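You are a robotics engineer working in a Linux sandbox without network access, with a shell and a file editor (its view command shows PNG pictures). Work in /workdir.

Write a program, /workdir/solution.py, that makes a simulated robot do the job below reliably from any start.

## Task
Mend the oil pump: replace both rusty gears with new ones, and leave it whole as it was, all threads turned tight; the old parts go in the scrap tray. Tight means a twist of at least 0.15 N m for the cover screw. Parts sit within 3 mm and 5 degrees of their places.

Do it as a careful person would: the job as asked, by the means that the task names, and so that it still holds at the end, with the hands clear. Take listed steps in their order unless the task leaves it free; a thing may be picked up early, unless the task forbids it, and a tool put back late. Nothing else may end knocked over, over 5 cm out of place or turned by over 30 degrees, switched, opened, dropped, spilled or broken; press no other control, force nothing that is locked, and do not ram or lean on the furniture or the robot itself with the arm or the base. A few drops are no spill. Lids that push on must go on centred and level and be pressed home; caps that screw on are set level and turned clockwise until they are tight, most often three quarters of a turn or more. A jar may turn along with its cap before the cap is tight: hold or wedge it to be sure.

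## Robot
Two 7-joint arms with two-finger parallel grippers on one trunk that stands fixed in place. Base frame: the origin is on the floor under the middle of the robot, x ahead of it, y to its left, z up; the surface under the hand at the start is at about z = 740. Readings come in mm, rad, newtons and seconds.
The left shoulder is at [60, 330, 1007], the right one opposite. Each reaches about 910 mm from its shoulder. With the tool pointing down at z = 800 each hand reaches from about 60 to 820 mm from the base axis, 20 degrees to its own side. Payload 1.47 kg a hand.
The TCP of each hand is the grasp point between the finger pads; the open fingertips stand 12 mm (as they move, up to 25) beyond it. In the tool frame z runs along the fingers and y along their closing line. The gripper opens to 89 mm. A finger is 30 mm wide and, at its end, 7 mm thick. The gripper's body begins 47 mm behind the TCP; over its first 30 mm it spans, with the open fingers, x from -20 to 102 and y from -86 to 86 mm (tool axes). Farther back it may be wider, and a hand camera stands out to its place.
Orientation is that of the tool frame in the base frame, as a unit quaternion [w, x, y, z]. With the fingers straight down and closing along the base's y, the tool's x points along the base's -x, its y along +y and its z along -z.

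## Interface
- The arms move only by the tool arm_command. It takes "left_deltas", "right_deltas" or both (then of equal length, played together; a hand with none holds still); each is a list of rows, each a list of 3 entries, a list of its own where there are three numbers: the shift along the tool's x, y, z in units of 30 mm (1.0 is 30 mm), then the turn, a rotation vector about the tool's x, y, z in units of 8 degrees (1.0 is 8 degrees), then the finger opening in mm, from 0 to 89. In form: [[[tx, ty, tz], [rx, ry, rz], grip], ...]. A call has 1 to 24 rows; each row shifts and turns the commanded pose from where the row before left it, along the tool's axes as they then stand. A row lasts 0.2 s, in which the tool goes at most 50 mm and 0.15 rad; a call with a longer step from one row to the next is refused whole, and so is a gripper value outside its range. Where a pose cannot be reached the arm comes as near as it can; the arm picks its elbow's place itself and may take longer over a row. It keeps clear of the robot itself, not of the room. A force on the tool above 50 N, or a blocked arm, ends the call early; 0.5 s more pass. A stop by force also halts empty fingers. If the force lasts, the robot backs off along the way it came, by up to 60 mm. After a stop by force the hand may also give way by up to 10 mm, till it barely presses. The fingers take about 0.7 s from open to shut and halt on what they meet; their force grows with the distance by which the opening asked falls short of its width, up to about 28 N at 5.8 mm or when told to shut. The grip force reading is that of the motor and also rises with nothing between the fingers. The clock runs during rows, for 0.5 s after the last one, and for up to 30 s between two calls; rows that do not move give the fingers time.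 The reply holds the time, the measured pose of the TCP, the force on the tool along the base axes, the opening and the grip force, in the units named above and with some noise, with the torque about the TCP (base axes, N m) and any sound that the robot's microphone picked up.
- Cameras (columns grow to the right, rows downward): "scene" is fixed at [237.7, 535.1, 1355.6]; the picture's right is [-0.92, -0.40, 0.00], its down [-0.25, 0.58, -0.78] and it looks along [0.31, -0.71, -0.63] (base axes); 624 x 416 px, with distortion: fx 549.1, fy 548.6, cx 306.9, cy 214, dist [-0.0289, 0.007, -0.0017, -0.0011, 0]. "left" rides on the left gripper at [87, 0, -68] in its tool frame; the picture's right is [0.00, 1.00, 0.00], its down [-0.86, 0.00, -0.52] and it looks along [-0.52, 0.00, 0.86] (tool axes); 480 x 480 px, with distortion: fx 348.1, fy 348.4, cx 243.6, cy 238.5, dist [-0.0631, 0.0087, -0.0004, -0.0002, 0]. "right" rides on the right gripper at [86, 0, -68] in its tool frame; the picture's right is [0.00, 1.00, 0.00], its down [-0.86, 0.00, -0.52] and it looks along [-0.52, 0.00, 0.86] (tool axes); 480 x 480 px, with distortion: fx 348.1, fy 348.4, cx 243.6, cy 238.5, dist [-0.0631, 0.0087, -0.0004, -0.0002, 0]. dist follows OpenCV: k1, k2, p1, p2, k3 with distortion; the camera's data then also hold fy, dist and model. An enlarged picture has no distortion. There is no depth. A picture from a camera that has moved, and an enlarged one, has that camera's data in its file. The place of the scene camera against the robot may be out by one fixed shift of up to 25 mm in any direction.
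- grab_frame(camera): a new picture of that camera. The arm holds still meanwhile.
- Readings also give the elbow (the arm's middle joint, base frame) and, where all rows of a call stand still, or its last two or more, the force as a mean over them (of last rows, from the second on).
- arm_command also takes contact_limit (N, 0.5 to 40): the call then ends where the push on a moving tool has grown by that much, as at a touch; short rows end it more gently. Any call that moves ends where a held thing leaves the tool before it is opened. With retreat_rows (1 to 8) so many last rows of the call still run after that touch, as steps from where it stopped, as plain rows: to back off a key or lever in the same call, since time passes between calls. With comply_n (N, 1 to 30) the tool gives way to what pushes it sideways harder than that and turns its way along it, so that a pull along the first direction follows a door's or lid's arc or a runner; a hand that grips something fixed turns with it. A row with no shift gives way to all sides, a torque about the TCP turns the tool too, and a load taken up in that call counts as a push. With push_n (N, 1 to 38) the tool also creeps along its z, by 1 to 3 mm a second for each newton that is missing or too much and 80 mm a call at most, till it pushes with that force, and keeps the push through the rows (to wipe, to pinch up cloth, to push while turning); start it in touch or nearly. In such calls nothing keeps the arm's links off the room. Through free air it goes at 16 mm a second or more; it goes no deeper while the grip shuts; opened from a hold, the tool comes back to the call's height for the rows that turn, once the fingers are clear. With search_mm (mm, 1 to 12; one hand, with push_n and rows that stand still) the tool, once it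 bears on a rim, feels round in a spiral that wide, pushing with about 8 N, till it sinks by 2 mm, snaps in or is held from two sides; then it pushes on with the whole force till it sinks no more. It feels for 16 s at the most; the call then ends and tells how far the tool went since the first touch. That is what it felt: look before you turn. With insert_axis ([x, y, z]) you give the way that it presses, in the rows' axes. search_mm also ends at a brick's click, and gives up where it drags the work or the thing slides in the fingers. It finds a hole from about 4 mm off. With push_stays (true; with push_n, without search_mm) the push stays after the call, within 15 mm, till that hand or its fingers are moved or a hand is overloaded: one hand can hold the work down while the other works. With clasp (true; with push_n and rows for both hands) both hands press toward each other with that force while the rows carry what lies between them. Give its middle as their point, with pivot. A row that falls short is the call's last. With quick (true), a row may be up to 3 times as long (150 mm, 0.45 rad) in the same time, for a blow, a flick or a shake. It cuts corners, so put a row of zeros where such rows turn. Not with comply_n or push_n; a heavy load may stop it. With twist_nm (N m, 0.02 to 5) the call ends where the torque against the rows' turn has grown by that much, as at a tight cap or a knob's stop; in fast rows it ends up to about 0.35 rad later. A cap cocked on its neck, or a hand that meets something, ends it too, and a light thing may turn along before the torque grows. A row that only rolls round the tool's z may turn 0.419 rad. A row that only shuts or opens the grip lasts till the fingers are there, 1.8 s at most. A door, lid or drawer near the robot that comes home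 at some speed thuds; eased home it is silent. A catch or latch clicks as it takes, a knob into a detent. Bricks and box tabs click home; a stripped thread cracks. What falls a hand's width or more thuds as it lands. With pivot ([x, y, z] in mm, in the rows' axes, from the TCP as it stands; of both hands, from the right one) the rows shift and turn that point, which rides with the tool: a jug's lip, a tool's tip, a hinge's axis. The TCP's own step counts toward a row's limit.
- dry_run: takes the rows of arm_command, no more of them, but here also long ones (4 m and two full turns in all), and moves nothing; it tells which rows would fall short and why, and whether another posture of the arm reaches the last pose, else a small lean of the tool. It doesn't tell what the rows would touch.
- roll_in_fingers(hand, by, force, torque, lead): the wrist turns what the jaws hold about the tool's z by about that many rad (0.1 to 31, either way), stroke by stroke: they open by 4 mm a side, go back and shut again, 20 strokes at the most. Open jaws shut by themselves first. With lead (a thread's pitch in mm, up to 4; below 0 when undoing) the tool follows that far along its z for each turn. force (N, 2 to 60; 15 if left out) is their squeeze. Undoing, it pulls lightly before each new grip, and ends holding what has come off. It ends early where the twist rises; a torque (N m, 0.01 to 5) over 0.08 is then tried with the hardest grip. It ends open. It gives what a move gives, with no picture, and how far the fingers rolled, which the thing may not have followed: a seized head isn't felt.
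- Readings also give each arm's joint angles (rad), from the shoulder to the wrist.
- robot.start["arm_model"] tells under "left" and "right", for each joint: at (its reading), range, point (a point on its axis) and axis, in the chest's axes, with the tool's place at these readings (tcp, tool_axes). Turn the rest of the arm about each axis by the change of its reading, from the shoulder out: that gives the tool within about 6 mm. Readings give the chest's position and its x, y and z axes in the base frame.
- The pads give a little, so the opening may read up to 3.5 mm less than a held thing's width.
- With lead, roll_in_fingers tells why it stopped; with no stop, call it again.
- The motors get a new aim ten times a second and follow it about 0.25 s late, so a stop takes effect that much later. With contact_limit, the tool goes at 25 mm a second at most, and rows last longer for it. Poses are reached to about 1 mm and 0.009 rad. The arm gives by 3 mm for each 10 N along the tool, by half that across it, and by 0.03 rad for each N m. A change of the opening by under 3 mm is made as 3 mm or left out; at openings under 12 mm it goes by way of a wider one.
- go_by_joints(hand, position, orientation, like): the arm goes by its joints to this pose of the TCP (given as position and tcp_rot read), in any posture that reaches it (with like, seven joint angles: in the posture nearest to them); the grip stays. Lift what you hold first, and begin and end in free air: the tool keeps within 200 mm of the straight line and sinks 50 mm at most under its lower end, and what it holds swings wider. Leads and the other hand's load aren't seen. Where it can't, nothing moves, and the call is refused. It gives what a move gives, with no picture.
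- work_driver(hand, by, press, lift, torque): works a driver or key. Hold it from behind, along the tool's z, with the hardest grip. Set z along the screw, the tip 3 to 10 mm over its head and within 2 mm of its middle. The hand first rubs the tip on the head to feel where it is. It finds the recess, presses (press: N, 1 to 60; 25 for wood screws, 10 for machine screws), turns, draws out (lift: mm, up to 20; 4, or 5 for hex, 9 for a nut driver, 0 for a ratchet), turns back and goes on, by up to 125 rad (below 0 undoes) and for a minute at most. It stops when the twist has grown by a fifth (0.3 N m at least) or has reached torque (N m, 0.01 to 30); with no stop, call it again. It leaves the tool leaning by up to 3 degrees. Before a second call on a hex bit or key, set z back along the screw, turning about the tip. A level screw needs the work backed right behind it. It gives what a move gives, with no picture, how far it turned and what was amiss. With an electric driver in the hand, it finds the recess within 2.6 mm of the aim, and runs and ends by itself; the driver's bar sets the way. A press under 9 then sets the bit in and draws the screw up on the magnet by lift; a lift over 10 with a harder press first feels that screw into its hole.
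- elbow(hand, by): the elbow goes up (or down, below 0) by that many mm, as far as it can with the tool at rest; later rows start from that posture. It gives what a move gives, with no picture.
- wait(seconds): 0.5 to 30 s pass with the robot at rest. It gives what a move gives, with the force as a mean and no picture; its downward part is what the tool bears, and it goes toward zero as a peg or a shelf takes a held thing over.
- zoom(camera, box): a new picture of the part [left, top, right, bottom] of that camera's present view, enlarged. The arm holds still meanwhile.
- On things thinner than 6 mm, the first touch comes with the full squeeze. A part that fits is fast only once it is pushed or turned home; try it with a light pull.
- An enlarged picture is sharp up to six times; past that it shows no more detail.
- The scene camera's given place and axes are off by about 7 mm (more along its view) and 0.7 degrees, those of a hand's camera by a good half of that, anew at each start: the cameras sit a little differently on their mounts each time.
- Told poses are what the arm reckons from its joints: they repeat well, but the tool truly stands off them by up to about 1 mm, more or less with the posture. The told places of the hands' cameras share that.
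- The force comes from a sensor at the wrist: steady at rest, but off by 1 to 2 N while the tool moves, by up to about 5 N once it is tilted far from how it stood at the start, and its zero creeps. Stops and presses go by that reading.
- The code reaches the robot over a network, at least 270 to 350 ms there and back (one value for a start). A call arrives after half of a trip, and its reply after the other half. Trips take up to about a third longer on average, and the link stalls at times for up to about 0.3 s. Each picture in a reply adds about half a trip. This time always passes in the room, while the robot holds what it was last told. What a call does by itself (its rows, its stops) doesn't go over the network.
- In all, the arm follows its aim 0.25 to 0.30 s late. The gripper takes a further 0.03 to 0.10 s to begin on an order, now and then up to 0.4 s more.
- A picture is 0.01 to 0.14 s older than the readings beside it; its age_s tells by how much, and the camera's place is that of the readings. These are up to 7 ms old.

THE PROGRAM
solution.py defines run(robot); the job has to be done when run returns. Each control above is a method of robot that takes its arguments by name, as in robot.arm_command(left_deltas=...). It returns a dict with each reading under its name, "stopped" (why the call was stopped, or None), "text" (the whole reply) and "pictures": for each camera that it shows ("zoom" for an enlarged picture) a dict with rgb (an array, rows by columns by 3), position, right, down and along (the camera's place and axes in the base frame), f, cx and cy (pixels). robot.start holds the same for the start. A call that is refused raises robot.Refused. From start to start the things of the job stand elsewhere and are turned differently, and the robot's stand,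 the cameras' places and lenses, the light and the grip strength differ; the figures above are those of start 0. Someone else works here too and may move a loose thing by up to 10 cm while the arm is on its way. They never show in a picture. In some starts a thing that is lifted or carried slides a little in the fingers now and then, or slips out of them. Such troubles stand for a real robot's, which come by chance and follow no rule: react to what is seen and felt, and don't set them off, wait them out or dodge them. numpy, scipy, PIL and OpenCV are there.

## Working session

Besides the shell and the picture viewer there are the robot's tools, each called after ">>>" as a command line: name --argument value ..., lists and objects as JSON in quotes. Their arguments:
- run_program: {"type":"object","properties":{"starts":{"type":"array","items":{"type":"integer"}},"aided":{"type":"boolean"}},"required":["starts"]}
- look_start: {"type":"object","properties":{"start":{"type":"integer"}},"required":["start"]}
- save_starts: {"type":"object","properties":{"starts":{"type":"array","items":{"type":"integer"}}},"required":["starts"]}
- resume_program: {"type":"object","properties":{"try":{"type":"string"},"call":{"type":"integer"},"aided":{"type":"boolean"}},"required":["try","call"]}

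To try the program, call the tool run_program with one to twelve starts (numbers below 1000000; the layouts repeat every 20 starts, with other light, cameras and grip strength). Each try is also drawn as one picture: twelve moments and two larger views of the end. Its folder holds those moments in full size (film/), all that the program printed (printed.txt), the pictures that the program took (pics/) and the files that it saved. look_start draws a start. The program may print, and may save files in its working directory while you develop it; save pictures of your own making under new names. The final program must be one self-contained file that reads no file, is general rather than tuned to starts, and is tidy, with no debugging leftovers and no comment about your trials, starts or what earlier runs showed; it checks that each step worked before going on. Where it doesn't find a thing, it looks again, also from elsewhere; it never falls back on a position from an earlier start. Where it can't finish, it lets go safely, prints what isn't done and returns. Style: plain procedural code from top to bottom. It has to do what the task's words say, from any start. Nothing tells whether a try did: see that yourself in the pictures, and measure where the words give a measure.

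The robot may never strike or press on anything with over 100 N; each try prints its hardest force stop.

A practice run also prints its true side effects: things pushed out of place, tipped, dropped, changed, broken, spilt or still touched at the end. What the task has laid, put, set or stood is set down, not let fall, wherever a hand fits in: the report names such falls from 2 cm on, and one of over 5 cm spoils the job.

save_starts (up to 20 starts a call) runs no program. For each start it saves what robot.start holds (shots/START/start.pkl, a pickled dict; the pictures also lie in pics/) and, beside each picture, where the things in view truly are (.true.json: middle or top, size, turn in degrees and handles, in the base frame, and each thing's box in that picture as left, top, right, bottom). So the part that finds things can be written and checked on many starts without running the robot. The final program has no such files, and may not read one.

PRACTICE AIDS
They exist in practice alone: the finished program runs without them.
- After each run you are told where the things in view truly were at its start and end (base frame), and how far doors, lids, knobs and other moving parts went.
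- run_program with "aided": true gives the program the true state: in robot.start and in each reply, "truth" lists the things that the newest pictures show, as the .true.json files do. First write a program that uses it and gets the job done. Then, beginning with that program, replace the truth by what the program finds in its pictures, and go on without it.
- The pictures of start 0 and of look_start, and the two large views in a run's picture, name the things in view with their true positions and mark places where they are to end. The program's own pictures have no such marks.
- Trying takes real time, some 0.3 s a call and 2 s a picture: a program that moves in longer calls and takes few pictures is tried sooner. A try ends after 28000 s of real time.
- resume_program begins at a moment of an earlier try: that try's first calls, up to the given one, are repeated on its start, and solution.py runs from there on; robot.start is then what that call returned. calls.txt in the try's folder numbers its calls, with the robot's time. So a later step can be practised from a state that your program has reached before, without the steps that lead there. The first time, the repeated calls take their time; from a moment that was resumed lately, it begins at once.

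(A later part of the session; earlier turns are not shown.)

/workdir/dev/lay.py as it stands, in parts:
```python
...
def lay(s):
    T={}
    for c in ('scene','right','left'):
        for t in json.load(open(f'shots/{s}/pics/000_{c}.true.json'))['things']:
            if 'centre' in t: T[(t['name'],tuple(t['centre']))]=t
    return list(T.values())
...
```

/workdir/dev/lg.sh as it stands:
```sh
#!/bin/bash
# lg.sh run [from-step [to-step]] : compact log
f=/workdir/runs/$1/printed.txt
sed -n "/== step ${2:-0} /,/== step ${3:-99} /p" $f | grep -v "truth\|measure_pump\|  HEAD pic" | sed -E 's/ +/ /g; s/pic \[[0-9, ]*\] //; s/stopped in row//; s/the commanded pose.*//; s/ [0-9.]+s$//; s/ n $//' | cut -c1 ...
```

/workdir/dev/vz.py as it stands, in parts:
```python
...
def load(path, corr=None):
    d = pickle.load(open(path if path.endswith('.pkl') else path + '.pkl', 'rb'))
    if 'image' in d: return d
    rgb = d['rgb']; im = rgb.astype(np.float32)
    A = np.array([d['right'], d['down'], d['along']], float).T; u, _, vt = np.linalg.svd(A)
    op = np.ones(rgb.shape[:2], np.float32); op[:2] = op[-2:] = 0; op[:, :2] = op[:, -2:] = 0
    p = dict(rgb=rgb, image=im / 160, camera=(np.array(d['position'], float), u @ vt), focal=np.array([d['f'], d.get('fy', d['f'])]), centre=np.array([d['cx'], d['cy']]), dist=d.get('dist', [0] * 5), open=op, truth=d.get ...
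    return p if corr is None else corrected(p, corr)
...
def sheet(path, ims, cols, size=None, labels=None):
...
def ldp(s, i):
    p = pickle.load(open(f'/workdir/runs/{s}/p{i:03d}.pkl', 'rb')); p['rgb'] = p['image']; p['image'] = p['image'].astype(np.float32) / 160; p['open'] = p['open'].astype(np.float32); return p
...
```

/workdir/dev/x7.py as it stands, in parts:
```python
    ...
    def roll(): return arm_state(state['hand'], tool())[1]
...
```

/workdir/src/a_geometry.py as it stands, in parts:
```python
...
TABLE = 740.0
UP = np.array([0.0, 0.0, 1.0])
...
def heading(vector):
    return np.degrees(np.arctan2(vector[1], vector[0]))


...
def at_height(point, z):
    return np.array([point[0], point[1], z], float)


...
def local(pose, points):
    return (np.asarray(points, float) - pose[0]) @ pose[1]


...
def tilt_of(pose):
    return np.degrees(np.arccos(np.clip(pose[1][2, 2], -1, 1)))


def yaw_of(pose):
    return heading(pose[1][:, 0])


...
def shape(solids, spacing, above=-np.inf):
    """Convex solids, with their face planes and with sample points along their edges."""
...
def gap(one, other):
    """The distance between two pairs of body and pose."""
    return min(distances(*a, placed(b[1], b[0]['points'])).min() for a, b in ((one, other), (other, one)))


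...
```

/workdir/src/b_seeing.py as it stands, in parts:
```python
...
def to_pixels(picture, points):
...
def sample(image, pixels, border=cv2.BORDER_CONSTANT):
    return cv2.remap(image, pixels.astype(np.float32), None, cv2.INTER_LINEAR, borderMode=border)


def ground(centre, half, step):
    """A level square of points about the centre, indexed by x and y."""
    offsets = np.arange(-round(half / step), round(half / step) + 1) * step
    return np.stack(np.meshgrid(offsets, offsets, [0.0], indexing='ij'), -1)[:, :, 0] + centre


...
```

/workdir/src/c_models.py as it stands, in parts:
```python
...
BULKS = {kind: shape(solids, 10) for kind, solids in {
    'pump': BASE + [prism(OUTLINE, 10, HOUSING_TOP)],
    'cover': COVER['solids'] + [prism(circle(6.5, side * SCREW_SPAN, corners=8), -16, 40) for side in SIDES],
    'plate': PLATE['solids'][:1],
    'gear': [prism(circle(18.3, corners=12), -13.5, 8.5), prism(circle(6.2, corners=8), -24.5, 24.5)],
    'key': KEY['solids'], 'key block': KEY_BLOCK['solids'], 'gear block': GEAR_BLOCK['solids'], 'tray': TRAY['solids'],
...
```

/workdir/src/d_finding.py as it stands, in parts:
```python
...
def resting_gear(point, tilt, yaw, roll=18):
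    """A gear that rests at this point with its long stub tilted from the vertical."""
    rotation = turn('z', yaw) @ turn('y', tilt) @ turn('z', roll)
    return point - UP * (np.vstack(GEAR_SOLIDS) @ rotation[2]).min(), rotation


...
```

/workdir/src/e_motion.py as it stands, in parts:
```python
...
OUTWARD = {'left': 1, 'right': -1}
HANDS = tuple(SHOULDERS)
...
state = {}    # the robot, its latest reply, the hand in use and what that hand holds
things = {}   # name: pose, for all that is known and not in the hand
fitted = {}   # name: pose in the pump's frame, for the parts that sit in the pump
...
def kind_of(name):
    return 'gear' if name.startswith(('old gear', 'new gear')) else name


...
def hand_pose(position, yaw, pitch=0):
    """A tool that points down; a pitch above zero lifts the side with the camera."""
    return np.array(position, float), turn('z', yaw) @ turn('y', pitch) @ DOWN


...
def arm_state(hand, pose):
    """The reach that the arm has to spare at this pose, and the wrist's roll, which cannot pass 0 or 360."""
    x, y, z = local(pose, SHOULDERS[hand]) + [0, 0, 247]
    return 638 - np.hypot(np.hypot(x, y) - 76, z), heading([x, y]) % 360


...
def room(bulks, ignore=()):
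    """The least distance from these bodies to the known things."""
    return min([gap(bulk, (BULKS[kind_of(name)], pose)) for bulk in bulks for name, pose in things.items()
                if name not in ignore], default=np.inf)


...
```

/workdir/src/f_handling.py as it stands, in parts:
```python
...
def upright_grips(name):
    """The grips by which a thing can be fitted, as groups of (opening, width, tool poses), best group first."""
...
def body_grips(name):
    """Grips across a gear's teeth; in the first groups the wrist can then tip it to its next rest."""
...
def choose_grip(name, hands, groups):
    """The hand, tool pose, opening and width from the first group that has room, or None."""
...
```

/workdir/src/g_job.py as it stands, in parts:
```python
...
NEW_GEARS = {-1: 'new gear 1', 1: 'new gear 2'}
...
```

>>> resume_program --try "030_start55" --call 57 --aided true

```text
start 55: the program ran to its end; ended at 153 s after 25 calls; force stops 0; side effects: none; picture: runs/031_start55/film.png
truly, at the start (base frame, mm): new gear middle [747.0, -223.0, 764.0], turned 90.0 degrees; new gear middle [742.0, -100.0, 758.0], turned 99.0 degrees; wear plate middle [650.0, 30.0, 799.0], turned -90.0 degrees; pump cover middle [650.0, 30.0, 817.0], turned -90.0 degrees; cover screw middle [650.0, 74.0, 806.0], turned -90.0 degrees; cover screw middle [650.0, -14.0, 806.0], turned -90.0 degrees; scrap tray top [698.0, 214.0, 744.0], turned -61.0 degrees; hex key middle [503.0, -83.0, 788.0], turned -93.0 degrees; key block middle [503.0, -83.0, 760.0], turned -93.0 degrees; gear block middle [660.0, -125.0, 755.0], turned -84.0 degrees; rod flange nut middle [540.0, 460.0, 746.0], turned -73.0 degrees; scrap tray middle [698.0, 214.0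, 755.0], turned -61.0 degrees; copper bearing shell middle [628.0, 440.0, 760.0], turned 180.0 degrees; rod flange nut middle [540.0, 520.0, 746.0], turned -90.0 degrees; silver bearing shell middle [672.0, 440.0, 760.0], turned 180.0 degrees
truly, at the end (base frame, mm): new gear middle [747.0, -223.0, 764.0], turned 90.0 degrees; new gear middle [482.0, 57.0, 757.0], turned 107.0 degrees; wear plate middle [650.0, 30.0, 799.0], turned -90.0 degrees; pump cover middle [650.0, 30.0, 817.0], turned -90.0 degrees; cover screw middle [650.0, 74.0, 806.0], turned -90.0 degrees; cover screw middle [650.0, -14.0, 806.0], turned -90.0 degrees; scrap tray top [698.0, 214.0, 744.0], turned -61.0 degrees; hex key middle [503.0, -83.0, 788.0], turned -93.0 degrees; key block middle [503.0, -83.0, 760.0], turned -93.0 degrees; gear block middle [660.0, -125.0, 755.0], turned -84.0 degrees; scrap tray middle [698.0, 214.0, 755.0], turned -61.0 degrees; copper bearing shell middle [628.0, 440.0, 760.0], turned 180.0 degrees; rod flange nut middle [540.0, 460.0, 746.0], turned -73.0 degrees; leaflet middle [910.0, 13.0, 873.0], turned -85.0 degrees; silver bearing shell middle [672.0, 440.0, 760.0], turned 180.0 degrees; rod flange nut middle [540.0, 520.0, 746.0], turned -90.0 degrees
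        truth [('new gear', [742.0, -99.0, 794.0], 99.0, 90), ('gear block', [660.0, -125.0, 755.0], -84.0, 0)]
 132.3 #66 hold [-3.   0.  17.9] w 34.0 [741.2 -99.5 811.4]
 135.8 #69    measure_hold  GEAR pic [119] share 0.80 [741.4, -100.1, 861.8] yaw -105.9 tilt 90.3 n [0.13, 0.0, -0.11, -0.12, 0.1, -0.05]  0.3s
 135.8 #69         truth [('new gear', [742.0, -99.0, 862.0], 99.0, 90), ('gear block', [660.0, -125.0, 755.0], -84.0, 0)]
 135.8 #69 hold [-2.9  0.  17.8] w 34.0 [ 741.8 -100.   879.8]
 139.7 #72    measure_hold  GEAR pic [120] share 0.80 [659.2, -45.9, 861.6] yaw -105.3 tilt 90.3 n [0.06, 0.01, -0.06, -0.05, 0.04, 0.02]  0.3s
 139.7 #72         truth [('new gear', [660.0, -45.0, 862.0], 99.0, 90), ('cover screw', [650.0, -14.0, 806.0], -90.0, 0)]
 139.7 #72 hold [-2.9  0.1 17.8] w 34.0 [659.6 -45.8 879.6]
 143.5 #75    measure_hold  GEAR pic [121] share 0.82 [574.8, 10.0, 862.0] yaw -105.9 tilt 90.4 n [-0.06, -0.0, 0.08, -0.01, -0.04, -0.04]  0.3s
 143.5 #75         truth [('new gear', [575.0, 11.0, 862.0], 99.0, 90), ('pump cover', [650.0, 30.0, 817.0], -90.0, 0)]
 143.5 #75 hold [-3.   0.  17.9] w 34.0 [575.3  10.1 880.1]
 147.2 #78    measure_hold  GEAR pic [122] share 0.80 [492.2, 65.2, 862.5] yaw -102.7 tilt 90.3 n [0.1, 0.0, -0.12, 0.0, 0.04, 0.0]  0.3s
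 147.2 #78         truth [('new gear', [492.0, 66.0, 863.0], 99.0, 90), ('hex key', [503.0, -83.0, 788.0], -93.0, 0)]
 147.2 #78 hold [-2.9  0.1 17.8] w 34.0 [492.6  65.3 880.5]
 150.9 #81    measure_hold  GEAR pic [123] share 0.79 [492.7, 65.7, 822.3] yaw -99.8 tilt 90.3 n [0.06, -0.01, -0.08, 0.0, 0.11, 0.01]  0.3s
 150.9 #81         truth [('new gear', [493.0, 67.0, 822.0], 99.0, 90), ('hex key', [503.0, -83.0, 788.0], -93.0, 0)]
 150.9 #81 hold [-2.8  0.  17.7] w 34.0 [493.1  65.8 840.2]
 153.2 #82    STOP stopped in row 1 (right hand): the held thing left the tool; the commanded pose is now the measured one
Traceback (most recent call last):
  File "solution.py", line 1623, in run
    _run(robot)
    ~~~~^^^^^^^
  File "solution.py", line 1646, in _run
    experiment()
    ~~~~~~~~~~^^
  File "solution.py", line 1640, in experiment
    move((np.array(p, float), start[1]))
    ~~~~^^^^^^^^^^^^^^^^^^^^^^^^^^^^^^^^
  File "solution.py", line 615, in move
    return play(rows_through(line(start, end, step)), **limits)
  File "solution.py", line 605, in play
    raise Mishap(f'the {name} has left the fingers')
<run_path>.Mishap: the new gear 1 has left the fingers

 153.2 #82 END real 150
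```

```bash
cd /workdir && cat dev/vz.py; cat src/b_seeing.py | head -80; ls runs | tr '\n' ' '
```

```text
import pickle, sys, glob, json, time
for f in sorted(glob.glob('/workdir/src/[a-d]_*.py')): exec(open(f).read())
def load(path, corr=None):
    d = pickle.load(open(path if path.endswith('.pkl') else path + '.pkl', 'rb'))
    if 'image' in d: return d
    rgb = d['rgb']; im = rgb.astype(np.float32)
    A = np.array([d['right'], d['down'], d['along']], float).T; u, _, vt = np.linalg.svd(A)
    op = np.ones(rgb.shape[:2], np.float32); op[:2] = op[-2:] = 0; op[:, :2] = op[:, -2:] = 0
    p = dict(rgb=rgb, image=im / 160, camera=(np.array(d['position'], float), u @ vt), focal=np.array([d['f'], d.get('fy', d['f'])]), centre=np.array([d['cx'], d['cy']]), dist=d.get('dist', [0] * 5), open=op, truth=d.get('truth'), tcp=d.get('tcp'))
    return p if corr is None else corrected(p, corr)
def tru(p, name): return [t for t in p['truth'] if t['name'] == name and 'centre' in t]
def ortho(p, centre, half, step):
    return sample(p['rgb'], to_pixels(p, ground(np.array(centre, float), half, step)))
def overlay(p, items, k=2, col=(0, 255, 0)):
    im = cv2.resize(p['rgb'], None, fx=k, fy=k, interpolation=cv2.INTER_CUBIC)
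    for body, pose in items:
        i = seen_edges(body, pose, p['camera'][0])
        a, b = [(to_pixels(p, placed(pose, body['points'][i] + s * body['steps'][i])) + 0.5) * k - 0.5 for s in (-0.25, 0.25)]
        for q, r in zip(a, b): cv2.line(im, tuple(int(x) for x in q * 16), tuple(int(x) for x in r * 16), col, 1, cv2.LINE_AA, 4)
    return im
def sheet(path, ims, cols, size=None, labels=None):
    size = size or ims[0].shape[1]
    h = int(size * ims[0].shape[0] / ims[0].shape[1])
    out = np.zeros((h * ((len(ims) - 1) // cols + 1), size * cols, 3), np.uint8)
    for i, im in enumerate(ims):
        if im.dtype != np.uint8: im = (np.clip(im, 0, 1) * 255).astype(np.uint8)
        if im.ndim == 2: im = np.dstack([im] * 3)
        t = cv2.resize(im, (size, h), interpolation=cv2.INTER_AREA if im.shape[1] > size else cv2.INTER_CUBIC).copy()
        if labels: cv2.putText(t, str(labels[i]), (3, 14), 0, 0.45, (255, 255, 0), 1)
        out[i // cols * h:(i // cols + 1) * h, i % cols * size:(i % cols + 1) * size] = t
    cv2.imwrite(path, out[..., ::-1])
def gridded(p, centre, half, step, every=5):
    im = ortho(p, centre, half, step).copy(); n = im.shape[0]; c = n // 2
    for k in range(-int(half // every), int(half // every) + 1):
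        x = int(round(c + k * every / step))
        if 0 <= x < n:
            col = (255, 0, 0) if k == 0 else (0, 255, 255) if k % 2 == 0 else (0, 120, 120)
            im[x, ::4] = col; im[::4, x] = col
    return im
def dimfit(build, q, free, sets, spacing, reaches, verbose=True):
    """sets: list of dict(arrange, spreads, n). joint fit of dims"""
    for reach in reaches:
        sol = build(q); B = shape(sol, spacing)
        # sample -> vertex weights
        V = np.vstack(sol); W = []; base = 0
        for corners in sol:
            hull = ConvexHull(corners)
            for face, others in enumerate(hull.neighbors):
                for k, other in enumerate(others):
                    if other < face or hull.equations[face, :3] @ hull.equations[other, :3] > 0.9999: continue
                    ia, ib = np.delete(hull.simplices[face], k); c = int(np.ceil(length(corners[ib] - corners[ia]) / spacing))
                    W += [(base + ia, base + ib, (i + .5) / c) for i in range(c)]
            base += len(corners)
        W = np.array(W); ia, ib, fr = W[:, 0].astype(int), W[:, 1].astype(int), W[:, 2:]
        D = []
        for k in free:
            dV = (np.vstack(build(dict(q, **{k: q[k] + 0.01}))) - V) / 0.01; D.append(dV[ia] * (1 - fr) + dV[ib] * fr)
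        H = np.eye(len(free)) * 2.0; g = np.zeros(len(free)); shares = []
        for S in sets:
            n0 = S['n']; ar = S['arrange']
            n, sh = fit(B, lambda n: ar(n + n0), S['spreads'], [reach] * 2); S['n'] = n = n + n0; shares.append(sh)
            pose, pics = ar(n); Jl, Jd, r = [], [], []
            alt = [ar(n + 0.01 * e) for e in np.eye(len(n))]
            for j, p in enumerate(pics):
                t = trace_edges(B, pose, p, reach); idx = seen_edges(B, pose, p['camera'][0])
                f = lambda p, pose, pts: ((to_pixels(p, placed(pose, pts)) - t['pixels']) * t['normals']).sum(1)
                m = f(p, pose, t['points']); w = np.sqrt(t['weights'] / (1 + (m / max(t['grain'], .35 * reach)) ** 2))
                Jl.append(np.array([(f(a[1][j], a[0], t['points']) - m) / 0.01 * w for a in alt]).T)
                Jd.append(np.array([(f(p, pose, t['points'] + 0.01 * d[idx]) - m) / 0.01 * w for d in D]).T); r.append(m * w)
            Jl, Jd, r = np.vstack(Jl), np.vstack(Jd), np.concatenate(r)
            A = np.linalg.inv(Jl.T @ Jl + np.diag(0.25 / np.array(S['spreads']) ** 2))
            H += Jd.T @ Jd - Jd.T @ Jl @ A @ Jl.T @ Jd; g += Jd.T @ r - Jd.T @ Jl @ A @ Jl.T @ r
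        st = -np.linalg.solve(H, g)
        for k, d in zip(free, st): q[k] += d
        if verbose: print(reach, 'share %.3f' % np.mean(shares), {k: round(float(q[k]), 2) for k in free})
    return q
import os
CAL = pickle.load(open('/workdir/dev/cal2.pkl', 'rb')) if os.path.exists('/workdir/dev/cal2.pkl') else {}
MNT = {}
def rundir(s): return glob.glob(f'/workdir/runs/01[45]_start{s}/')[0]
def mount(s, h):
    if (s, h) not in MNT:
        ps = [load(rundir(s) + f'cal{h}_{i}') for i in range(3)]
        A = np.vstack([np.c_[p['tcp'][1], np.eye(3)] for p in ps]); y = np.concatenate([p['camera'][0] - p['tcp'][0] for p in ps])
        x = np.linalg.lstsq(np.vstack([A, [0, 0, 0, 0, 0, 1]]), np.r_[y, 0], rcond=None)[0]
        MNT[s, h] = (x[:3], Rotation.from_matrix([p['tcp'][1].T @ p['camera'][1] for p in ps]).mean().as_matrix()), x[3:]
    return MNT[s, h]
def ld(s, name, h='right', cal=True):
    p = load(rundir(s) + name)
    try: m, b = mount(s, h)
    except Exception: return p
    p['camera'] = (p['camera'][0] - b, p['camera'][1]); R = p['camera'][1] @ m[1].T
    p['tool'] = (p['camera'][0] - R @ m[0], R)
    return corrected(p, CAL[s, h][0]) if cal and (s, h) in CAL else p
STARTS = (24, 25, 26, 27, 28, 29, 30, 31, 32, 33, 35)
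np.set_printoptions(suppress=True, linewidth=200)
def ldp(s, i):
    p = pickle.load(open(f'/workdir/runs/{s}/p{i:03d}.pkl', 'rb')); p['rgb'] = p['image']; p['image'] = p['image'].astype(np.float32) / 160; p['open'] = p['open'].astype(np.float32); return p
np.set_printoptions(suppress=True, precision=2, linewidth=200)


# ---------------------------------------------------------------- pictures and edge fitting

EDGE_CONTRAST = 0.035


def corrected(picture, correction):
    """The picture with its camera shifted (mm) and turned (degrees) in the camera's own axes."""
    return dict(picture, camera=compose(picture['camera'], (correction[:3], spin(correction[3:]))))


def to_pixels(picture, points):
    inside = local(picture['camera'], points)
    x, y = np.moveaxis(inside[..., :2] / np.maximum(inside[..., 2:], 1), -1, 0).clip(-1.5, 1.5)
    k1, k2, p1, p2 = picture['dist'][:4]
    square = x * x + y * y
    radial = 1 + k1 * square + k2 * square ** 2
    return np.stack([x * radial + 2 * p1 * x * y + p2 * (square + 2 * x * x),
                     y * radial + 2 * p2 * x * y + p1 * (square + 2 * y * y)], -1) * picture['focal'] + picture['centre']


def sample(image, pixels, border=cv2.BORDER_CONSTANT):
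    return cv2.remap(image, pixels.astype(np.float32), None, cv2.INTER_LINEAR, borderMode=border)


def ground(centre, half, step):
    """A level square of points about the centre, indexed by x and y."""
    offsets = np.arange(-round(half / step), round(half / step) + 1) * step
    return np.stack(np.meshgrid(offsets, offsets, [0.0], indexing='ij'), -1)[:, :, 0] + centre


def edge_field(picture, grid, step):
    """Edge directions of the picture laid on a level grid, as doubled angles of length 0 to 1."""
    pixels = to_pixels(picture, grid)
    coarseness = length(pixels[len(grid) // 2 + 1, len(grid) // 2] - pixels[len(grid) // 2, len(grid) // 2])
    image = sample(cv2.GaussianBlur(picture['image'], (0, 0), max(0.5, 0.45 * coarseness)), pixels, cv2.BORDER_REPLICATE)
    along, across = np.gradient(image, axis=(0, 1))
    field = np.dstack([(along ** 2 - across ** 2).sum(2), (2 * along * across).sum(2)]) / 3
    field /= np.linalg.norm(field, axis=2, keepdims=True) + EDGE_CONTRAST ** 2
    field *= sample(picture['open'], pixels)[..., None]
    return cv2.GaussianBlur(field.astype(np.float32), (0, 0), 0.7)


def search(body, poses, pictures, reach, step):
    """Slides each pose level by up to reach; gives (match, pose) at the best place of each, best first."""
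    middle = placed(poses[0], (body['points'].max(0) + body['points'].min(0)) / 2)
    size = int(0.62 * length(np.ptp(body['points'], axis=0)) / step) + 2
    span = int(reach / step)
    grid = ground(middle, (size + span) * step, step)
    fields = [edge_field(picture, grid, step) for picture in pictures]
    results = []
    for pose in poses:
        total, weight = 0, 0
        for picture, field in zip(pictures, fields):
            eye = picture['camera'][0]
            index = seen_edges(body, pose, eye)
            ends = [placed(pose, body['points'][index] + side * body['steps'][index]) - eye for side in (-0.5, 0.5)]
            a, b = [(eye + end * (middle[2] - eye[2]) / end[:, 2:] - middle)[:, :2] / step for end in ends]
            dx, dy = (b - a).T
            sizes = np.hypot(dx, dy) + 1e-6
            cells = np.round((a + b) / 2).astype(int).clip(-size, size) + size
            pattern = np.zeros((2 * size + 1, 2 * size + 1, 2), np.float32)
            np.add.at(pattern, tuple(cells.T), np.c_[dy * dy - dx * dx, -2 * dx * dy] / sizes[:, None])
            total = total + cv2.matchTemplate(field, pattern, cv2.TM_CCORR)
            weight += sizes.sum()
        best = np.array(np.unravel_index(total.argmax(), total.shape))
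        results.append((total.max() / weight, (pose[0] + np.r_[(best - span) * step, 0], pose[1])))
    return sorted(results, key=lambda result: -result[0])


def trace_edges(body, pose, picture, reach):
    """Looks across each visible edge, up to reach mm to both sides, for its place in the picture."""
    index = seen_edges(body, pose, picture['camera'][0])
    points = body['points'][index]
    pixels = to_pixels(picture, placed(pose, points))
    along = to_pixels(picture, placed(pose, points + body['steps'][index])) - pixels
    sizes = np.linalg.norm(along, axis=1) + 1e-6
    normals = along[:, ::-1] * [1, -1] / sizes[:, None]
    scale = picture['focal'][0] / length(placed(pose, points.mean(0)) - picture['camera'][0])
002_start0 003_start0 004_start0 005_start0 006_start0 007_start0 008_start0 009_start0 010_start11 010_start13 010_start15 010_start18 010_start2 010_start4 010_start5 010_start6 011_start0 011_start1 011_start2 012_start0 013_start0 014_start20 014_start21 014_start22 014_start23 015_start24 015_start25 015_start26 015_start27 015_start28 015_start29 015_start30 015_start31 015_start32 015_start33 015_start35 015_start38 016_start22 017_start1 017_start12 017_start16 017_start18 018_start12 019_start12 020_start1 020_start10 020_start4 020_start7 021_start7 022_start7 023_start7 024_start7 025_start1 025_start10 025_start4 025_start7 026_start4 027_start1 027_start4 028_start1 029_start24 029_start28 029_start30 029_start33 030_start40 030_start42 030_start45 030_start46 030_start49 030_start51 030_start55 030_start58 031_start55 
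```

```bash
cd /workdir && cat > /tmp/o1.py <<'EOF'
exec(open('/workdir/dev/vz.py').read())
runs = ['030_start%d' % s for s in (40,42,45,46,49,51,55,58)] + ['029_start%d' % s for s in (24,28,30,33)]
ims=[];lab=[]
for r in runs:
    keep, th, ft, d = pickle.load(open(f'/workdir/runs/{r}/ck_06.pkl','rb'))
    c = th['pump'][0]
    grid = ground(at_height(c, TABLE), 420, 2.5)
    acc=[];W=[]
    for i in (5,6,11,12):
        p = ldp(r,i); px = to_pixels(p, grid)
        w = sample(p['open'], px); acc.append(sample(p['image'], px)); W.append(w)
    acc=np.array(acc);W=np.array(W)
    im = (acc*W[...,None]).sum(0)/(W.sum(0)[...,None]+1e-3)
    im=(im*160).clip(0,255).astype(np.uint8)
    n=im.shape[0]//2
    for k in range(-4,5):
        im[n+k*40,::4]=(0,255,255); im[::4,n+k*40]=(0,255,255)
    ims.append(im[::-1,::-1].copy()); lab.append('%s pump %d,%d kb %d,%d'%(r[-2:],c[0],c[1],*(th['key block'][0][:2]-c[:2])))
sheet('/workdir/v/out.png', ims, 4, 340, lab)
EOF
python3 /tmp/o1.py
```

```text
(no output)
```

View /workdir/v/out.png

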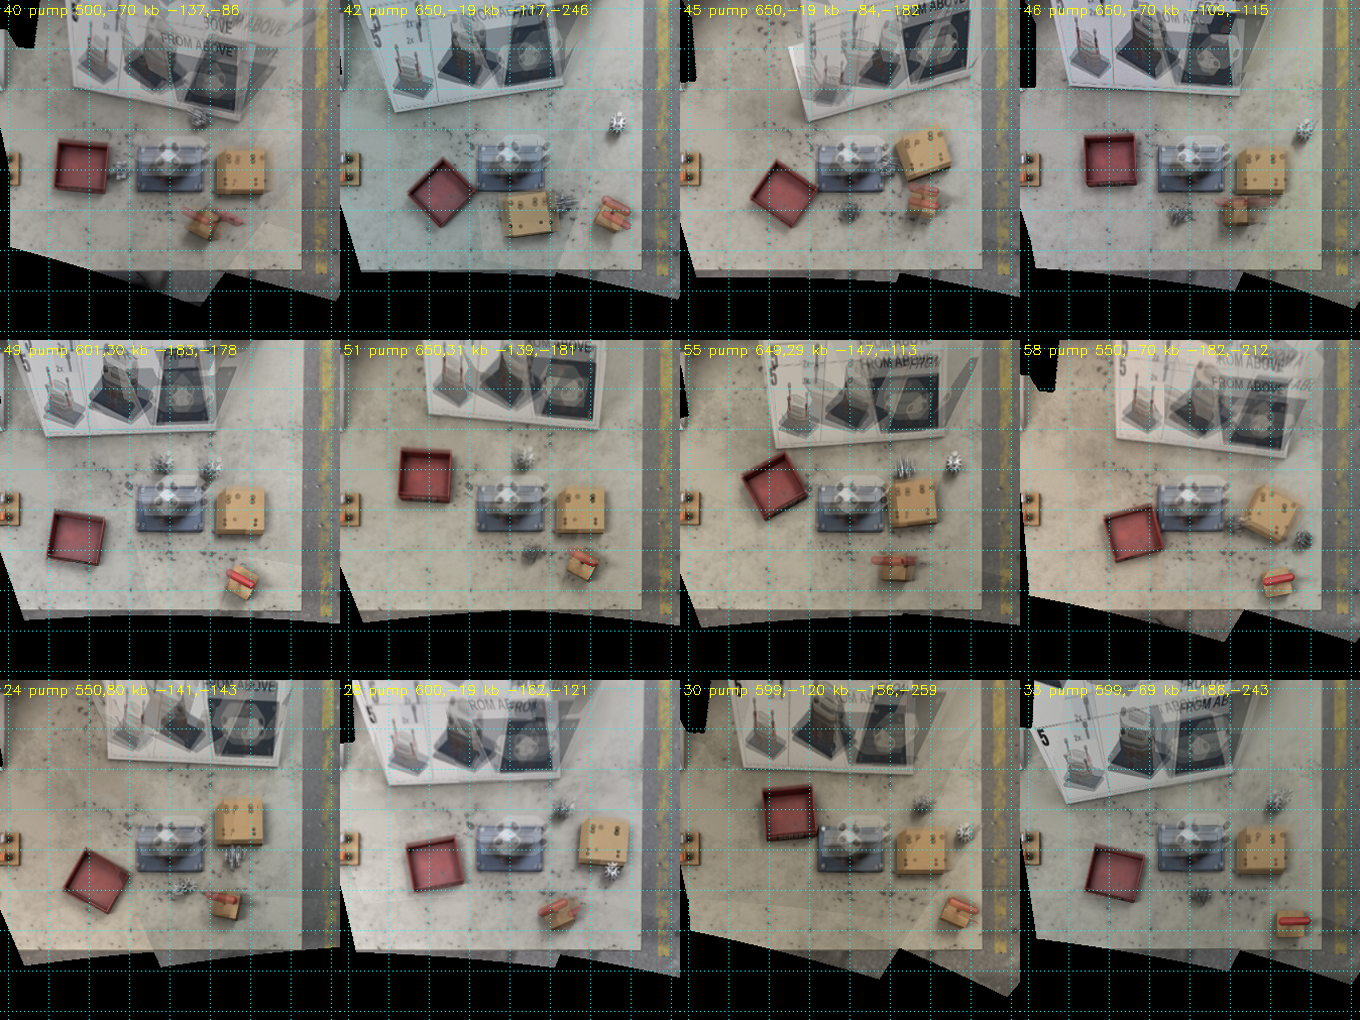

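```bash
cd /workdir && W=200 dev/lg.sh 030_start40 3 7 | head -30; cat dev/stub.py; cat shots/0/*.true.json 2>/dev/null | head -c 600; ls shots/0 shots/0/pics
```

```text
 90.7 #49 == step 3 find_things () real 118
 90.7 #49 discover tray TRAY share 0.64 [499.8, 144.8, 741.0] yaw -95.3 tilt 0.0 n
 90.7 #49 discover gear block GEAR_BLOCK share 0.68 [490.9, -245.3, 738.0] yaw -90.2 tilt 0.0 n
 90.7 #49 discover key block KEY_BLOCK share 0.62 [362.9, -156.3, 739.5] yaw -116.1 tilt 0.0 n
 90.7 #49 discover leaflet LEAFLET share 0.68 [667.0, -168.2, 741.7] yaw -12.3 tilt 0.0 n
 90.7 #49 match_key KEY share 0.59 [362.6, -159.0, 740.1] yaw -116.1 tilt 0.0 n
 90.7 #49 == step 4 find_new_gear ('new gear 1',) real 124
 106.5 #55 match_gear GEAR share 0.74 [620.4, -142.8, 757.7] yaw 150.1 tilt 89.2 n [(2, 0.24), (44, 0.32), (89, 0.74), (125, 0.33), (178, 0.33), (89, 0.54)]
 106.5 #55 == step 5 find_new_gear ('new gear 2',) real 143
 119.6 #61 match_gear GEAR share 0.82 [492.1, 53.3, 756.7] yaw -179.7 tilt 89.8 n [(1, 0.31), (45, 0.34), (90, 0.82), (121, 0.35), (180, 0.32), (90, 0.49)]
 119.6 #61 == step 6 stand_new_gear ('new gear 1',) real 163
Setback: no hand has room to take the new gear 1.
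Setback: no hand has room to take the new gear 1.
Setback: no hand has room to take the new gear 1.
Setback: no hand has room to take the new gear 1.
Setback: no hand has room to take the new gear 1.
Setback: no hand has room to take the new gear 1.
Setback: no hand has room to take the new gear 1.
 119.6 #61 == step 7 clear_hands () real 166
# kinematic stub: tests planning and flow on the 20 layouts without pictures
import sys, glob, time, pickle, types
sys.path.insert(0, '/workdir/dev'); from lay import lay
exec(''.join(open(f).read() for f in sorted(glob.glob('/workdir/src/*.py'))))
np.set_printoptions(suppress=True, precision=1)
class Refused(Exception): pass
class Stub:
    Refused = Refused
    def __init__(s, n):
        s.start = pickle.load(open(f'/workdir/shots/{n}/start.pkl', 'rb')); s.t = 0; s.calls = 0; s.minroom = []
        s.pose = {h: (np.array(s.start[h + '_position']), Rotation.from_quat(np.roll(s.start[h + '_tcp_rot'], -1)).as_matrix()) for h in HANDS}
        s.j7 = {h: s.start[h + '_joint angles'][6] for h in HANDS}; s.w = {h: 89 for h in HANDS}; s.obj = 0
    def reply(s, stopped=None):
        r = dict(time_s=s.t, stopped=stopped, text=''); s.calls += 1; s.t += 0.85
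        for h in HANDS:
            r[h + '_position'] = s.pose[h][0].tolist(); r[h + '_tcp_rot'] = np.roll(Rotation.from_matrix(s.pose[h][1]).as_quat(), 1).tolist()
            r[h + '_width'] = s.w[h]; r[h + '_joint angles'] = [0] * 6 + [s.j7[h]]; r[h + '_wrist_torque'] = [0, 0, 0]; r[h + '_ft_force'] = [0, 0, 0]
        return r
    def wait(s, seconds): return s.reply()
    def arm_command(s, left_deltas=None, right_deltas=None, **k):
        h = 'left' if left_deltas else 'right'; rows = left_deltas or right_deltas
        assert 1 <= len(rows) <= 24
        for t, w, g in rows:
            t, w = np.array(t) * 30, np.array(w) * 8
            assert length(t) <= 50, t
            assert length(w) <= (24 if length(t) + length(w[:2]) == 0 else 8.59), w
            r0 = arm_state(h, s.pose[h])[1]
            s.pose[h] = compose(s.pose[h], (t, spin(w))); s.t += max(0.2, length(t) / 25 if 'contact_limit' in k else 0)
            spare, r1 = arm_state(h, s.pose[h]); s.j7[h] += OUTWARD[h] * np.radians(wrap(r1 - r0))
            if spare < 0: print('   !! reach', spare, s.pose[h][0])
            if abs(s.j7[h]) > 3.4: print('   !! j7', s.j7[h], r1)
            s.w[h] = max(g, s.obj) if g == 0 else g
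        return s.reply()
def look(points=None): state['robot'].t += 1.2
measure_pump = measure_hold = measure_loose = lambda *a: None
def inspect_gear(name, point):
    [0 for _ in go_over(point, 132)]
    p = things[name]; t = min(GEAR_RESTS, key=lambda r: abs(r - tilt_of(p)))
    things[name] = resting_gear(at_height(p[0], TABLE), t, heading(p[1][:, 2])); return True
_take = take
def take(name, choice):
    if choice:
        state['robot'].obj = choice[3]
        if V: print('   take', name, choice[0], 'tilt %.0f' % tilt_of(things[name]), 'open', choice[2], 'lean %.0f' % (180 - tilt_of(choice[1])), 'room %.1f' % room(moving_bulks(choice[1], choice[2]), (name, 'pump') if name in fitted else (name,)), 'spare %.0f' % arm_state(choice[0], choice[1])[0])
    _take(name, choice)
def rest_on(goal):
    move(goal)
    if V: print('   put', state['held'], np.round((goal[0] - things['pump'][0])[:2]), 'lean %.0f' % (180 - tilt_of(goal)), 'room %.1f' % room(moving_bulks(goal, state['release'])), 'tilt %.0f' % tilt_of(compose(goal, state['hold'])))
    let_go()
def press_home(goal, *a): move(goal)
def settle(body, pose, *a): return 1, pose
def seated_gear(p, side): return 1, flat_pose(0, 0, 0, 0)
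def undo_screw(side):
    fetch('key', [state['worker']])
    top = pump_point(side * SCREW_SPAN, 94); rotation = rolled_pose(state['hand'], top, 60)[1]
    travel((top + 18 * UP - rotation @ state['hold'][0], rotation))
    if V: print('   screw spare %.1f' % arm_state(state['hand'], tool())[0])
tighten_screw = undo_screw
def calibrate(worker): use(state['worker'] if worker else next(hand for hand in HANDS if hand != state['worker']))
def discover(name, pics): return 1, W[name]
def find_things(): things.update({k: v for k, v in W.items() if 'new' not in k})
def find_new_gear(name): things[name] = W[name]; inspect_gear(name, W[name][0])
V = int(sys.argv[1]); rng = np.random.default_rng(int(sys.argv[2]))
for n in map(int, sys.argv[3:] or range(20)):
    L = lay(n); W = {}; g = 0
    for t in L:
        nm = {'pump cover': 'pump', 'hex key': 'key', 'key block': 'key block', 'gear block': 'gear block', 'scrap tray': 'tray'}.get(t['name'])
        if nm: W[nm] = flat_pose(*t['centre'][:2], TABLE + KEY_DEPTH * (nm == 'key'), t['yaw'])
        if t['name'] == 'new gear': g += 1; W['new gear %d' % g] = resting_gear(np.array([*t['centre'][:2], TABLE]), min(GEAR_RESTS, key=lambda r: abs(r - t['tilt'])), rng.uniform(0, 360))
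    W.setdefault('tray', flat_pose(W['pump'][0][0] - 50, W['pump'][0][1] + 190, TABLE, -80))
    W['leaflet'] = flat_pose(W['pump'][0][0] + 178, W['pump'][0][1] - 125, TABLE, 0)
    t0 = time.time(); r = Stub(n); print('layout', n, end=' ' if not V else '\n'); run(r); print('     sim %.0f calls %d cpu %.0f' % (r.t, r.calls, time.time() - t0))
shots/0:
pics
start.pkl

shots/0/pics:
000_left.json
000_left.png
000_left.true.json
000_right.json
000_right.png
000_right.true.json
000_scene.json
000_scene.png
000_scene.true.json
```

```bash
cd /workdir && cat dev/lay.py; cat > /tmp/l1.py <<'EOF'
exec(open('/workdir/dev/vz.py').read())
sys.path.insert(0,'/workdir/dev'); from lay import lay
for n in range(20):
    L = lay(n)
    lf = [t for t in L if t['name']=='leaflet']
    pump=[t for t in L if t['name']=='pump cover'][0]
    s = '%2d pump %s leaflet %s ' % (n, pump['centre'][:2], [(t['centre'], t['yaw']) for t in lf])
    s += ' gears %s' % [(t['centre'][:2], t['yaw'], t['tilt']) for t in L if t['name']=='new gear']
    for r in glob.glob('/workdir/runs/0[23]*_start*/ck_06.pkl'):
        k = int(r.split('start')[1].split('/')[0])
        if k % 20 == n:
            keep, th, ft, d = pickle.load(open(r,'rb'))
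            if 'leaflet' in th and lf: s += ' | mine yaw %.0f mid %s' % (yaw_of(th['leaflet']), np.round(local(th['leaflet'], lf[0]['centre'])))
            s += ' ax %s' % [round(heading(th[g][1][:,2])) for g in ('new gear 1','new gear 2')]
            break
    print(s)
EOF
python3 /tmp/l1.py
```

```text
import json,glob
def lay(s):
    T={}
    for c in ('scene','right','left'):
        for t in json.load(open(f'shots/{s}/pics/000_{c}.true.json'))['things']:
            if 'centre' in t: T[(t['name'],tuple(t['centre']))]=t
    return list(T.values())
if __name__=='__main__':
  for s in range(20):
    L=lay(s)
    def f(n): return ' '.join('(%d,%d,%d|%d,%d)'%(*t['centre'],t['yaw'],t['tilt']) for t in L if t['name']==n)
    def g(n): return ' '.join('(%d,%d|%d)'%(*t['centre'][:2],t['yaw']) for t in L if n in t['name'])
    print(s,'P',g('pump cover'),'K',g('hex key'),'KB',g('key block'),'GB',g('gear block'),'T',g('scrap tray'),'L',g('leaflet'),'G',f('new gear'))
  print(set(t['name'] for s in range(20) for t in lay(s)))
 0 pump [500.0, -70.0] leaflet []  gears [([491.0, 53.0], 1.0, 90), ([620.0, -143.0], -28.0, 90)] ax [62, 91]
 1 pump [600.0, 80.0] leaflet []  gears [([516.0, 70.0], -173.0, 0), ([698.0, -70.0], 180.0, 0)] ax [-74, -53]
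 2 pump [650.0, -20.0] leaflet []  gears [([746.0, -279.0], 138.0, 0), ([562.0, -150.0], 10.0, 90)] ax [-120, -81]
 3 pump [600.0, 30.0] leaflet []  gears [([651.0, -213.0], 143.0, 0), ([506.0, -11.0], 34.0, 0)]
 4 pump [550.0, 80.0] leaflet []  gears [([453.0, 45.0], -66.0, 0), ([526.0, -76.0], -91.0, 90)] ax [179, 17]
 5 pump [650.0, -20.0] leaflet []  gears [([649.0, -112.0], 168.0, 88), ([542.0, -20.0], 27.0, 125)] ax [78, 178]
 6 pump [650.0, -70.0] leaflet []  gears [([732.0, -345.0], -171.0, 0), ([532.0, -41.0], 31.0, 125)] ax [-76, 144]
 7 pump [600.0, -20.0] leaflet []  gears [([634.0, -312.0], 85.0, 90), ([683.0, -144.0], -164.0, 0)] ax [-6, -4]
 8 pump [600.0, -20.0] leaflet []  gears [([688.0, -145.0], -126.0, 0), ([539.0, -268.0], 143.0, 0)] ax [-179, -104]
 9 pump [600.0, 30.0] leaflet []  gears [([697.0, 48.0], 51.0, 0), ([683.0, -62.0], -125.0, 0)] ax [35, -61]
10 pump [600.0, -120.0] leaflet []  gears [([629.0, -396.0], -104.0, 0), ([700.0, -294.0], -23.0, 0)] ax [6, -84]
11 pump [650.0, 30.0] leaflet []  gears [([757.0, 0.0], -151.0, 0), ([538.0, -23.0], 146.0, 125)] ax [-92, 175]
12 pump [500.0, 80.0] leaflet []  gears [([584.0, 78.0], 119.0, 0), ([579.0, 9.0], -105.0, 0)]
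13 pump [600.0, -70.0] leaflet []  gears [([702.0, -276.0], -156.0, 0), ([482.0, -95.0], 37.0, 125)] ax [-25, -173]
14 pump [500.0, 80.0] leaflet []  gears [([415.0, 70.0], 180.0, 0), ([604.0, -122.0], 124.0, 0)]
15 pump [650.0, 30.0] leaflet []  gears [([747.0, -223.0], 90.0, 0), ([742.0, -100.0], 99.0, 90)] ax [9, -17]
16 pump [500.0, -70.0] leaflet []  gears [([419.0, -161.0], 3.0, 0), ([655.0, -297.0], 159.0, 0)]
17 pump [500.0, -70.0] leaflet []  gears [([496.0, -327.0], -110.0, 0), ([419.0, -121.0], -47.0, 0)]
18 pump [550.0, -70.0] leaflet []  gears [([511.0, -178.0], 10.0, 42), ([471.0, -348.0], 152.0, 125)] ax [-118, -99]
19 pump [600.0, -20.0] leaflet []  gears [([682.0, -100.0], -131.0, 0), ([501.0, -11.0], -162.0, 0)]
```

```bash
cd /workdir && cat > dev/mc.py <<'EOF'
# Monte Carlo: is there a grip for a gear anywhere near its first place?
import sys, glob, time, pickle
exec(''.join(open(f).read() for f in sorted(glob.glob('/workdir/src/*.py'))))
np.set_printoptions(suppress=True, precision=1)
L = {}
for r in sorted(glob.glob('/workdir/runs/0[123]*_start*/ck_06.pkl')):
    keep, th, ft, d = pickle.load(open(r, 'rb'))
    if 'leaflet' in th and 'gear block' in th and 'new gear 2' in th and 'cover' in ft: L[int(r.split('start')[1].split('/')[0]) % 20] = keep, th, ft
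def setup(n):
    keep, th, ft = L[n]
    things.clear(); things.update(th); fitted.clear(); fitted.update(ft)
    rep = {}
    for h in HANDS:
        p = hand_pose([280, 400 * OUTWARD[h], 1080], 50 * OUTWARD[h])
        rep[h + '_position'] = p[0]; rep[h + '_tcp_rot'] = np.roll(Rotation.from_matrix(p[1]).as_quat(), 1)
    state.update(keep, reply=rep, failed=[], tries=int(TRIES), held=None)
def report(name):
    t = time.time()
    for k, g in enumerate(upright_grips(name) + body_grips(name)):
        c = choose_grip(name, HANDS, [g])
        if c: return 'group %d %s open %d lean %.0f %.1fs' % (k, c[0], c[2], 180 - tilt_of(c[1]), time.time() - t)
    return None
TRIES = sys.argv[3] if len(sys.argv) > 3 else 0
if sys.argv[1] == 'first':
    for n in sorted(L):
        setup(n); print(n, [(round(tilt_of(things[g])), report(g)) for g in NEW_GEARS.values()])
else:
    rng = np.random.default_rng(int(sys.argv[1])); bad = 0; N = int(sys.argv[2])
    for i in range(N):
        n = rng.choice(sorted(L)); setup(n); name = NEW_GEARS[rng.choice([-1, 1])]; p0 = things[name][0]
        while True:
            a = rng.uniform(0, 6.28); p = at_height(p0, TABLE) + rng.uniform(40, 100) * np.array([np.cos(a), np.sin(a), 0])
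            things[name] = resting_gear(p, rng.choice([0, 44, 90, 90, 125]), rng.uniform(0, 360))
            rel = p - things['pump'][0]
            if room([(BULKS['gear'], things[name])], (name,)) > 1 and rel[0] > -225 and rel[1] > -305: break
        r = report(name)
        if not r:
            bad += 1
            near = sorted((round(gap((BULKS['gear'], things[name]), (BULKS[kind_of(o)], q))), o) for o, q in things.items() if o != name)[:2]
            print('NONE', i, 'layout', n, np.round(p[:2]), 'tilt %.0f ax %.0f' % (tilt_of(things[name]), heading(things[name][1][:, 2])), near, 'spare %.0f' % max(arm_state(h, hand_pose(p + 80 * UP, 0))[0] for h in HANDS), flush=True)
    print(bad, 'of', N)
EOF
python3 dev/mc.py first 0; timeout 500 python3 dev/mc.py 1 200
```

```text
0 [(89, None), (90, 'group 0 right open 56 lean 0 0.1s')]
1 [(0, 'group 0 right open 28 lean 0 0.1s'), (0, 'group 0 right open 28 lean 0 0.2s')]
2 [(0, 'group 0 right open 28 lean 0 0.1s'), (90, 'group 0 right open 56 lean 24 0.0s')]
4 [(90, 'group 0 left open 56 lean 24 0.0s'), (0, 'group 0 left open 28 lean 0 0.2s')]
5 [(89, 'group 2 right open 46 lean 24 0.4s'), (125, 'group 0 right open 56 lean 0 0.1s')]
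6 [(0, 'group 0 right open 28 lean 0 0.1s'), (125, 'group 0 right open 56 lean 0 0.1s')]
7 [(91, 'group 0 right open 56 lean 16 0.0s'), (0, 'group 0 right open 28 lean 0 0.1s')]
8 [(0, 'group 0 right open 28 lean 0 0.1s'), (0, 'group 0 right open 28 lean 0 0.1s')]
9 [(0, 'group 0 left open 28 lean 0 0.1s'), (0, 'group 0 right open 28 lean 0 0.1s')]
10 [(0, 'group 0 right open 28 lean 0 0.1s'), (0, 'group 0 right open 28 lean 0 0.1s')]
11 [(0, 'group 1 right open 56 lean 16 0.2s'), (125, 'group 0 right open 56 lean 0 0.1s')]
12 [(0, 'group 0 left open 28 lean 0 0.2s'), (0, 'group 0 left open 28 lean 0 0.2s')]
13 [(0, 'group 0 right open 28 lean 0 0.1s'), (125, 'group 0 right open 56 lean 0 0.1s')]
15 [(90, 'group 2 right open 46 lean 8 0.1s'), (0, 'group 0 right open 28 lean 0 0.1s')]
16 [(0, 'group 0 right open 28 lean 0 0.1s'), (0, 'group 0 right open 28 lean 0 0.2s')]
18 [(125, 'group 0 right open 56 lean 8 0.1s'), (42, 'group 0 right open 56 lean 0 0.1s')]
NONE 10 layout 4 [520. -35.] tilt 125 ax -101 [(10, 'pump'), (19, 'gear block')] spare 164
NONE 26 layout 10 [ 570. -375.] tilt 125 ax 46 [(6, 'gear block'), (51, 'key block')] spare 198
NONE 30 layout 6 [ 543. -112.] tilt 125 ax 12 [(21, 'key block'), (22, 'pump')] spare 181
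NONE 57 layout 5 [ 618. -139.] tilt 125 ax 33 [(4, 'gear block'), (16, 'key block')] spare 121
NONE 63 layout 5 [ 592. -151.] tilt 44 ax -113 [(4, 'key block'), (8, 'gear block')] spare 149
NONE 71 layout 7 [ 646. -252.] tilt 44 ax 85 [(6, 'gear block'), (55, 'new gear 2')] spare 120
NONE 85 layout 13 [ 662. -233.] tilt 90 ax 139 [(1, 'gear block'), (47, 'pump')] spare 101
NONE 95 layout 6 [ 577. -113.] tilt 90 ax 3 [(1, 'pump'), (24, 'key block')] spare 150
NONE 127 layout 15 [ 677. -218.] tilt 44 ax -13 [(18, 'gear block'), (69, 'new gear 1')] spare 83
NONE 136 layout 18 [ 426. -301.] tilt 44 ax -114 [(4, 'key block'), (15, 'gear block')] spare 341
NONE 156 layout 15 [ 759. -180.] tilt 90 ax -27 [(10, 'new gear 2'), (19, 'gear block')] spare -4
NONE 159 layout 5 [ 589. -120.] tilt 125 ax 178 [(5, 'pump'), (24, 'gear block')] spare 141
NONE 180 layout 18 [ 527. -350.] tilt 90 ax -161 [(3, 'gear block'), (79, 'key block')] spare 243
NONE 186 layout 15 [789. -18.] tilt 125 ax 108 [(6, 'leaflet'), (55, 'pump')] spare -82
NONE 194 layout 2 [ 537. -194.] tilt 44 ax -9 [(16, 'key block'), (38, 'key')] spare 213
15 of 200
```

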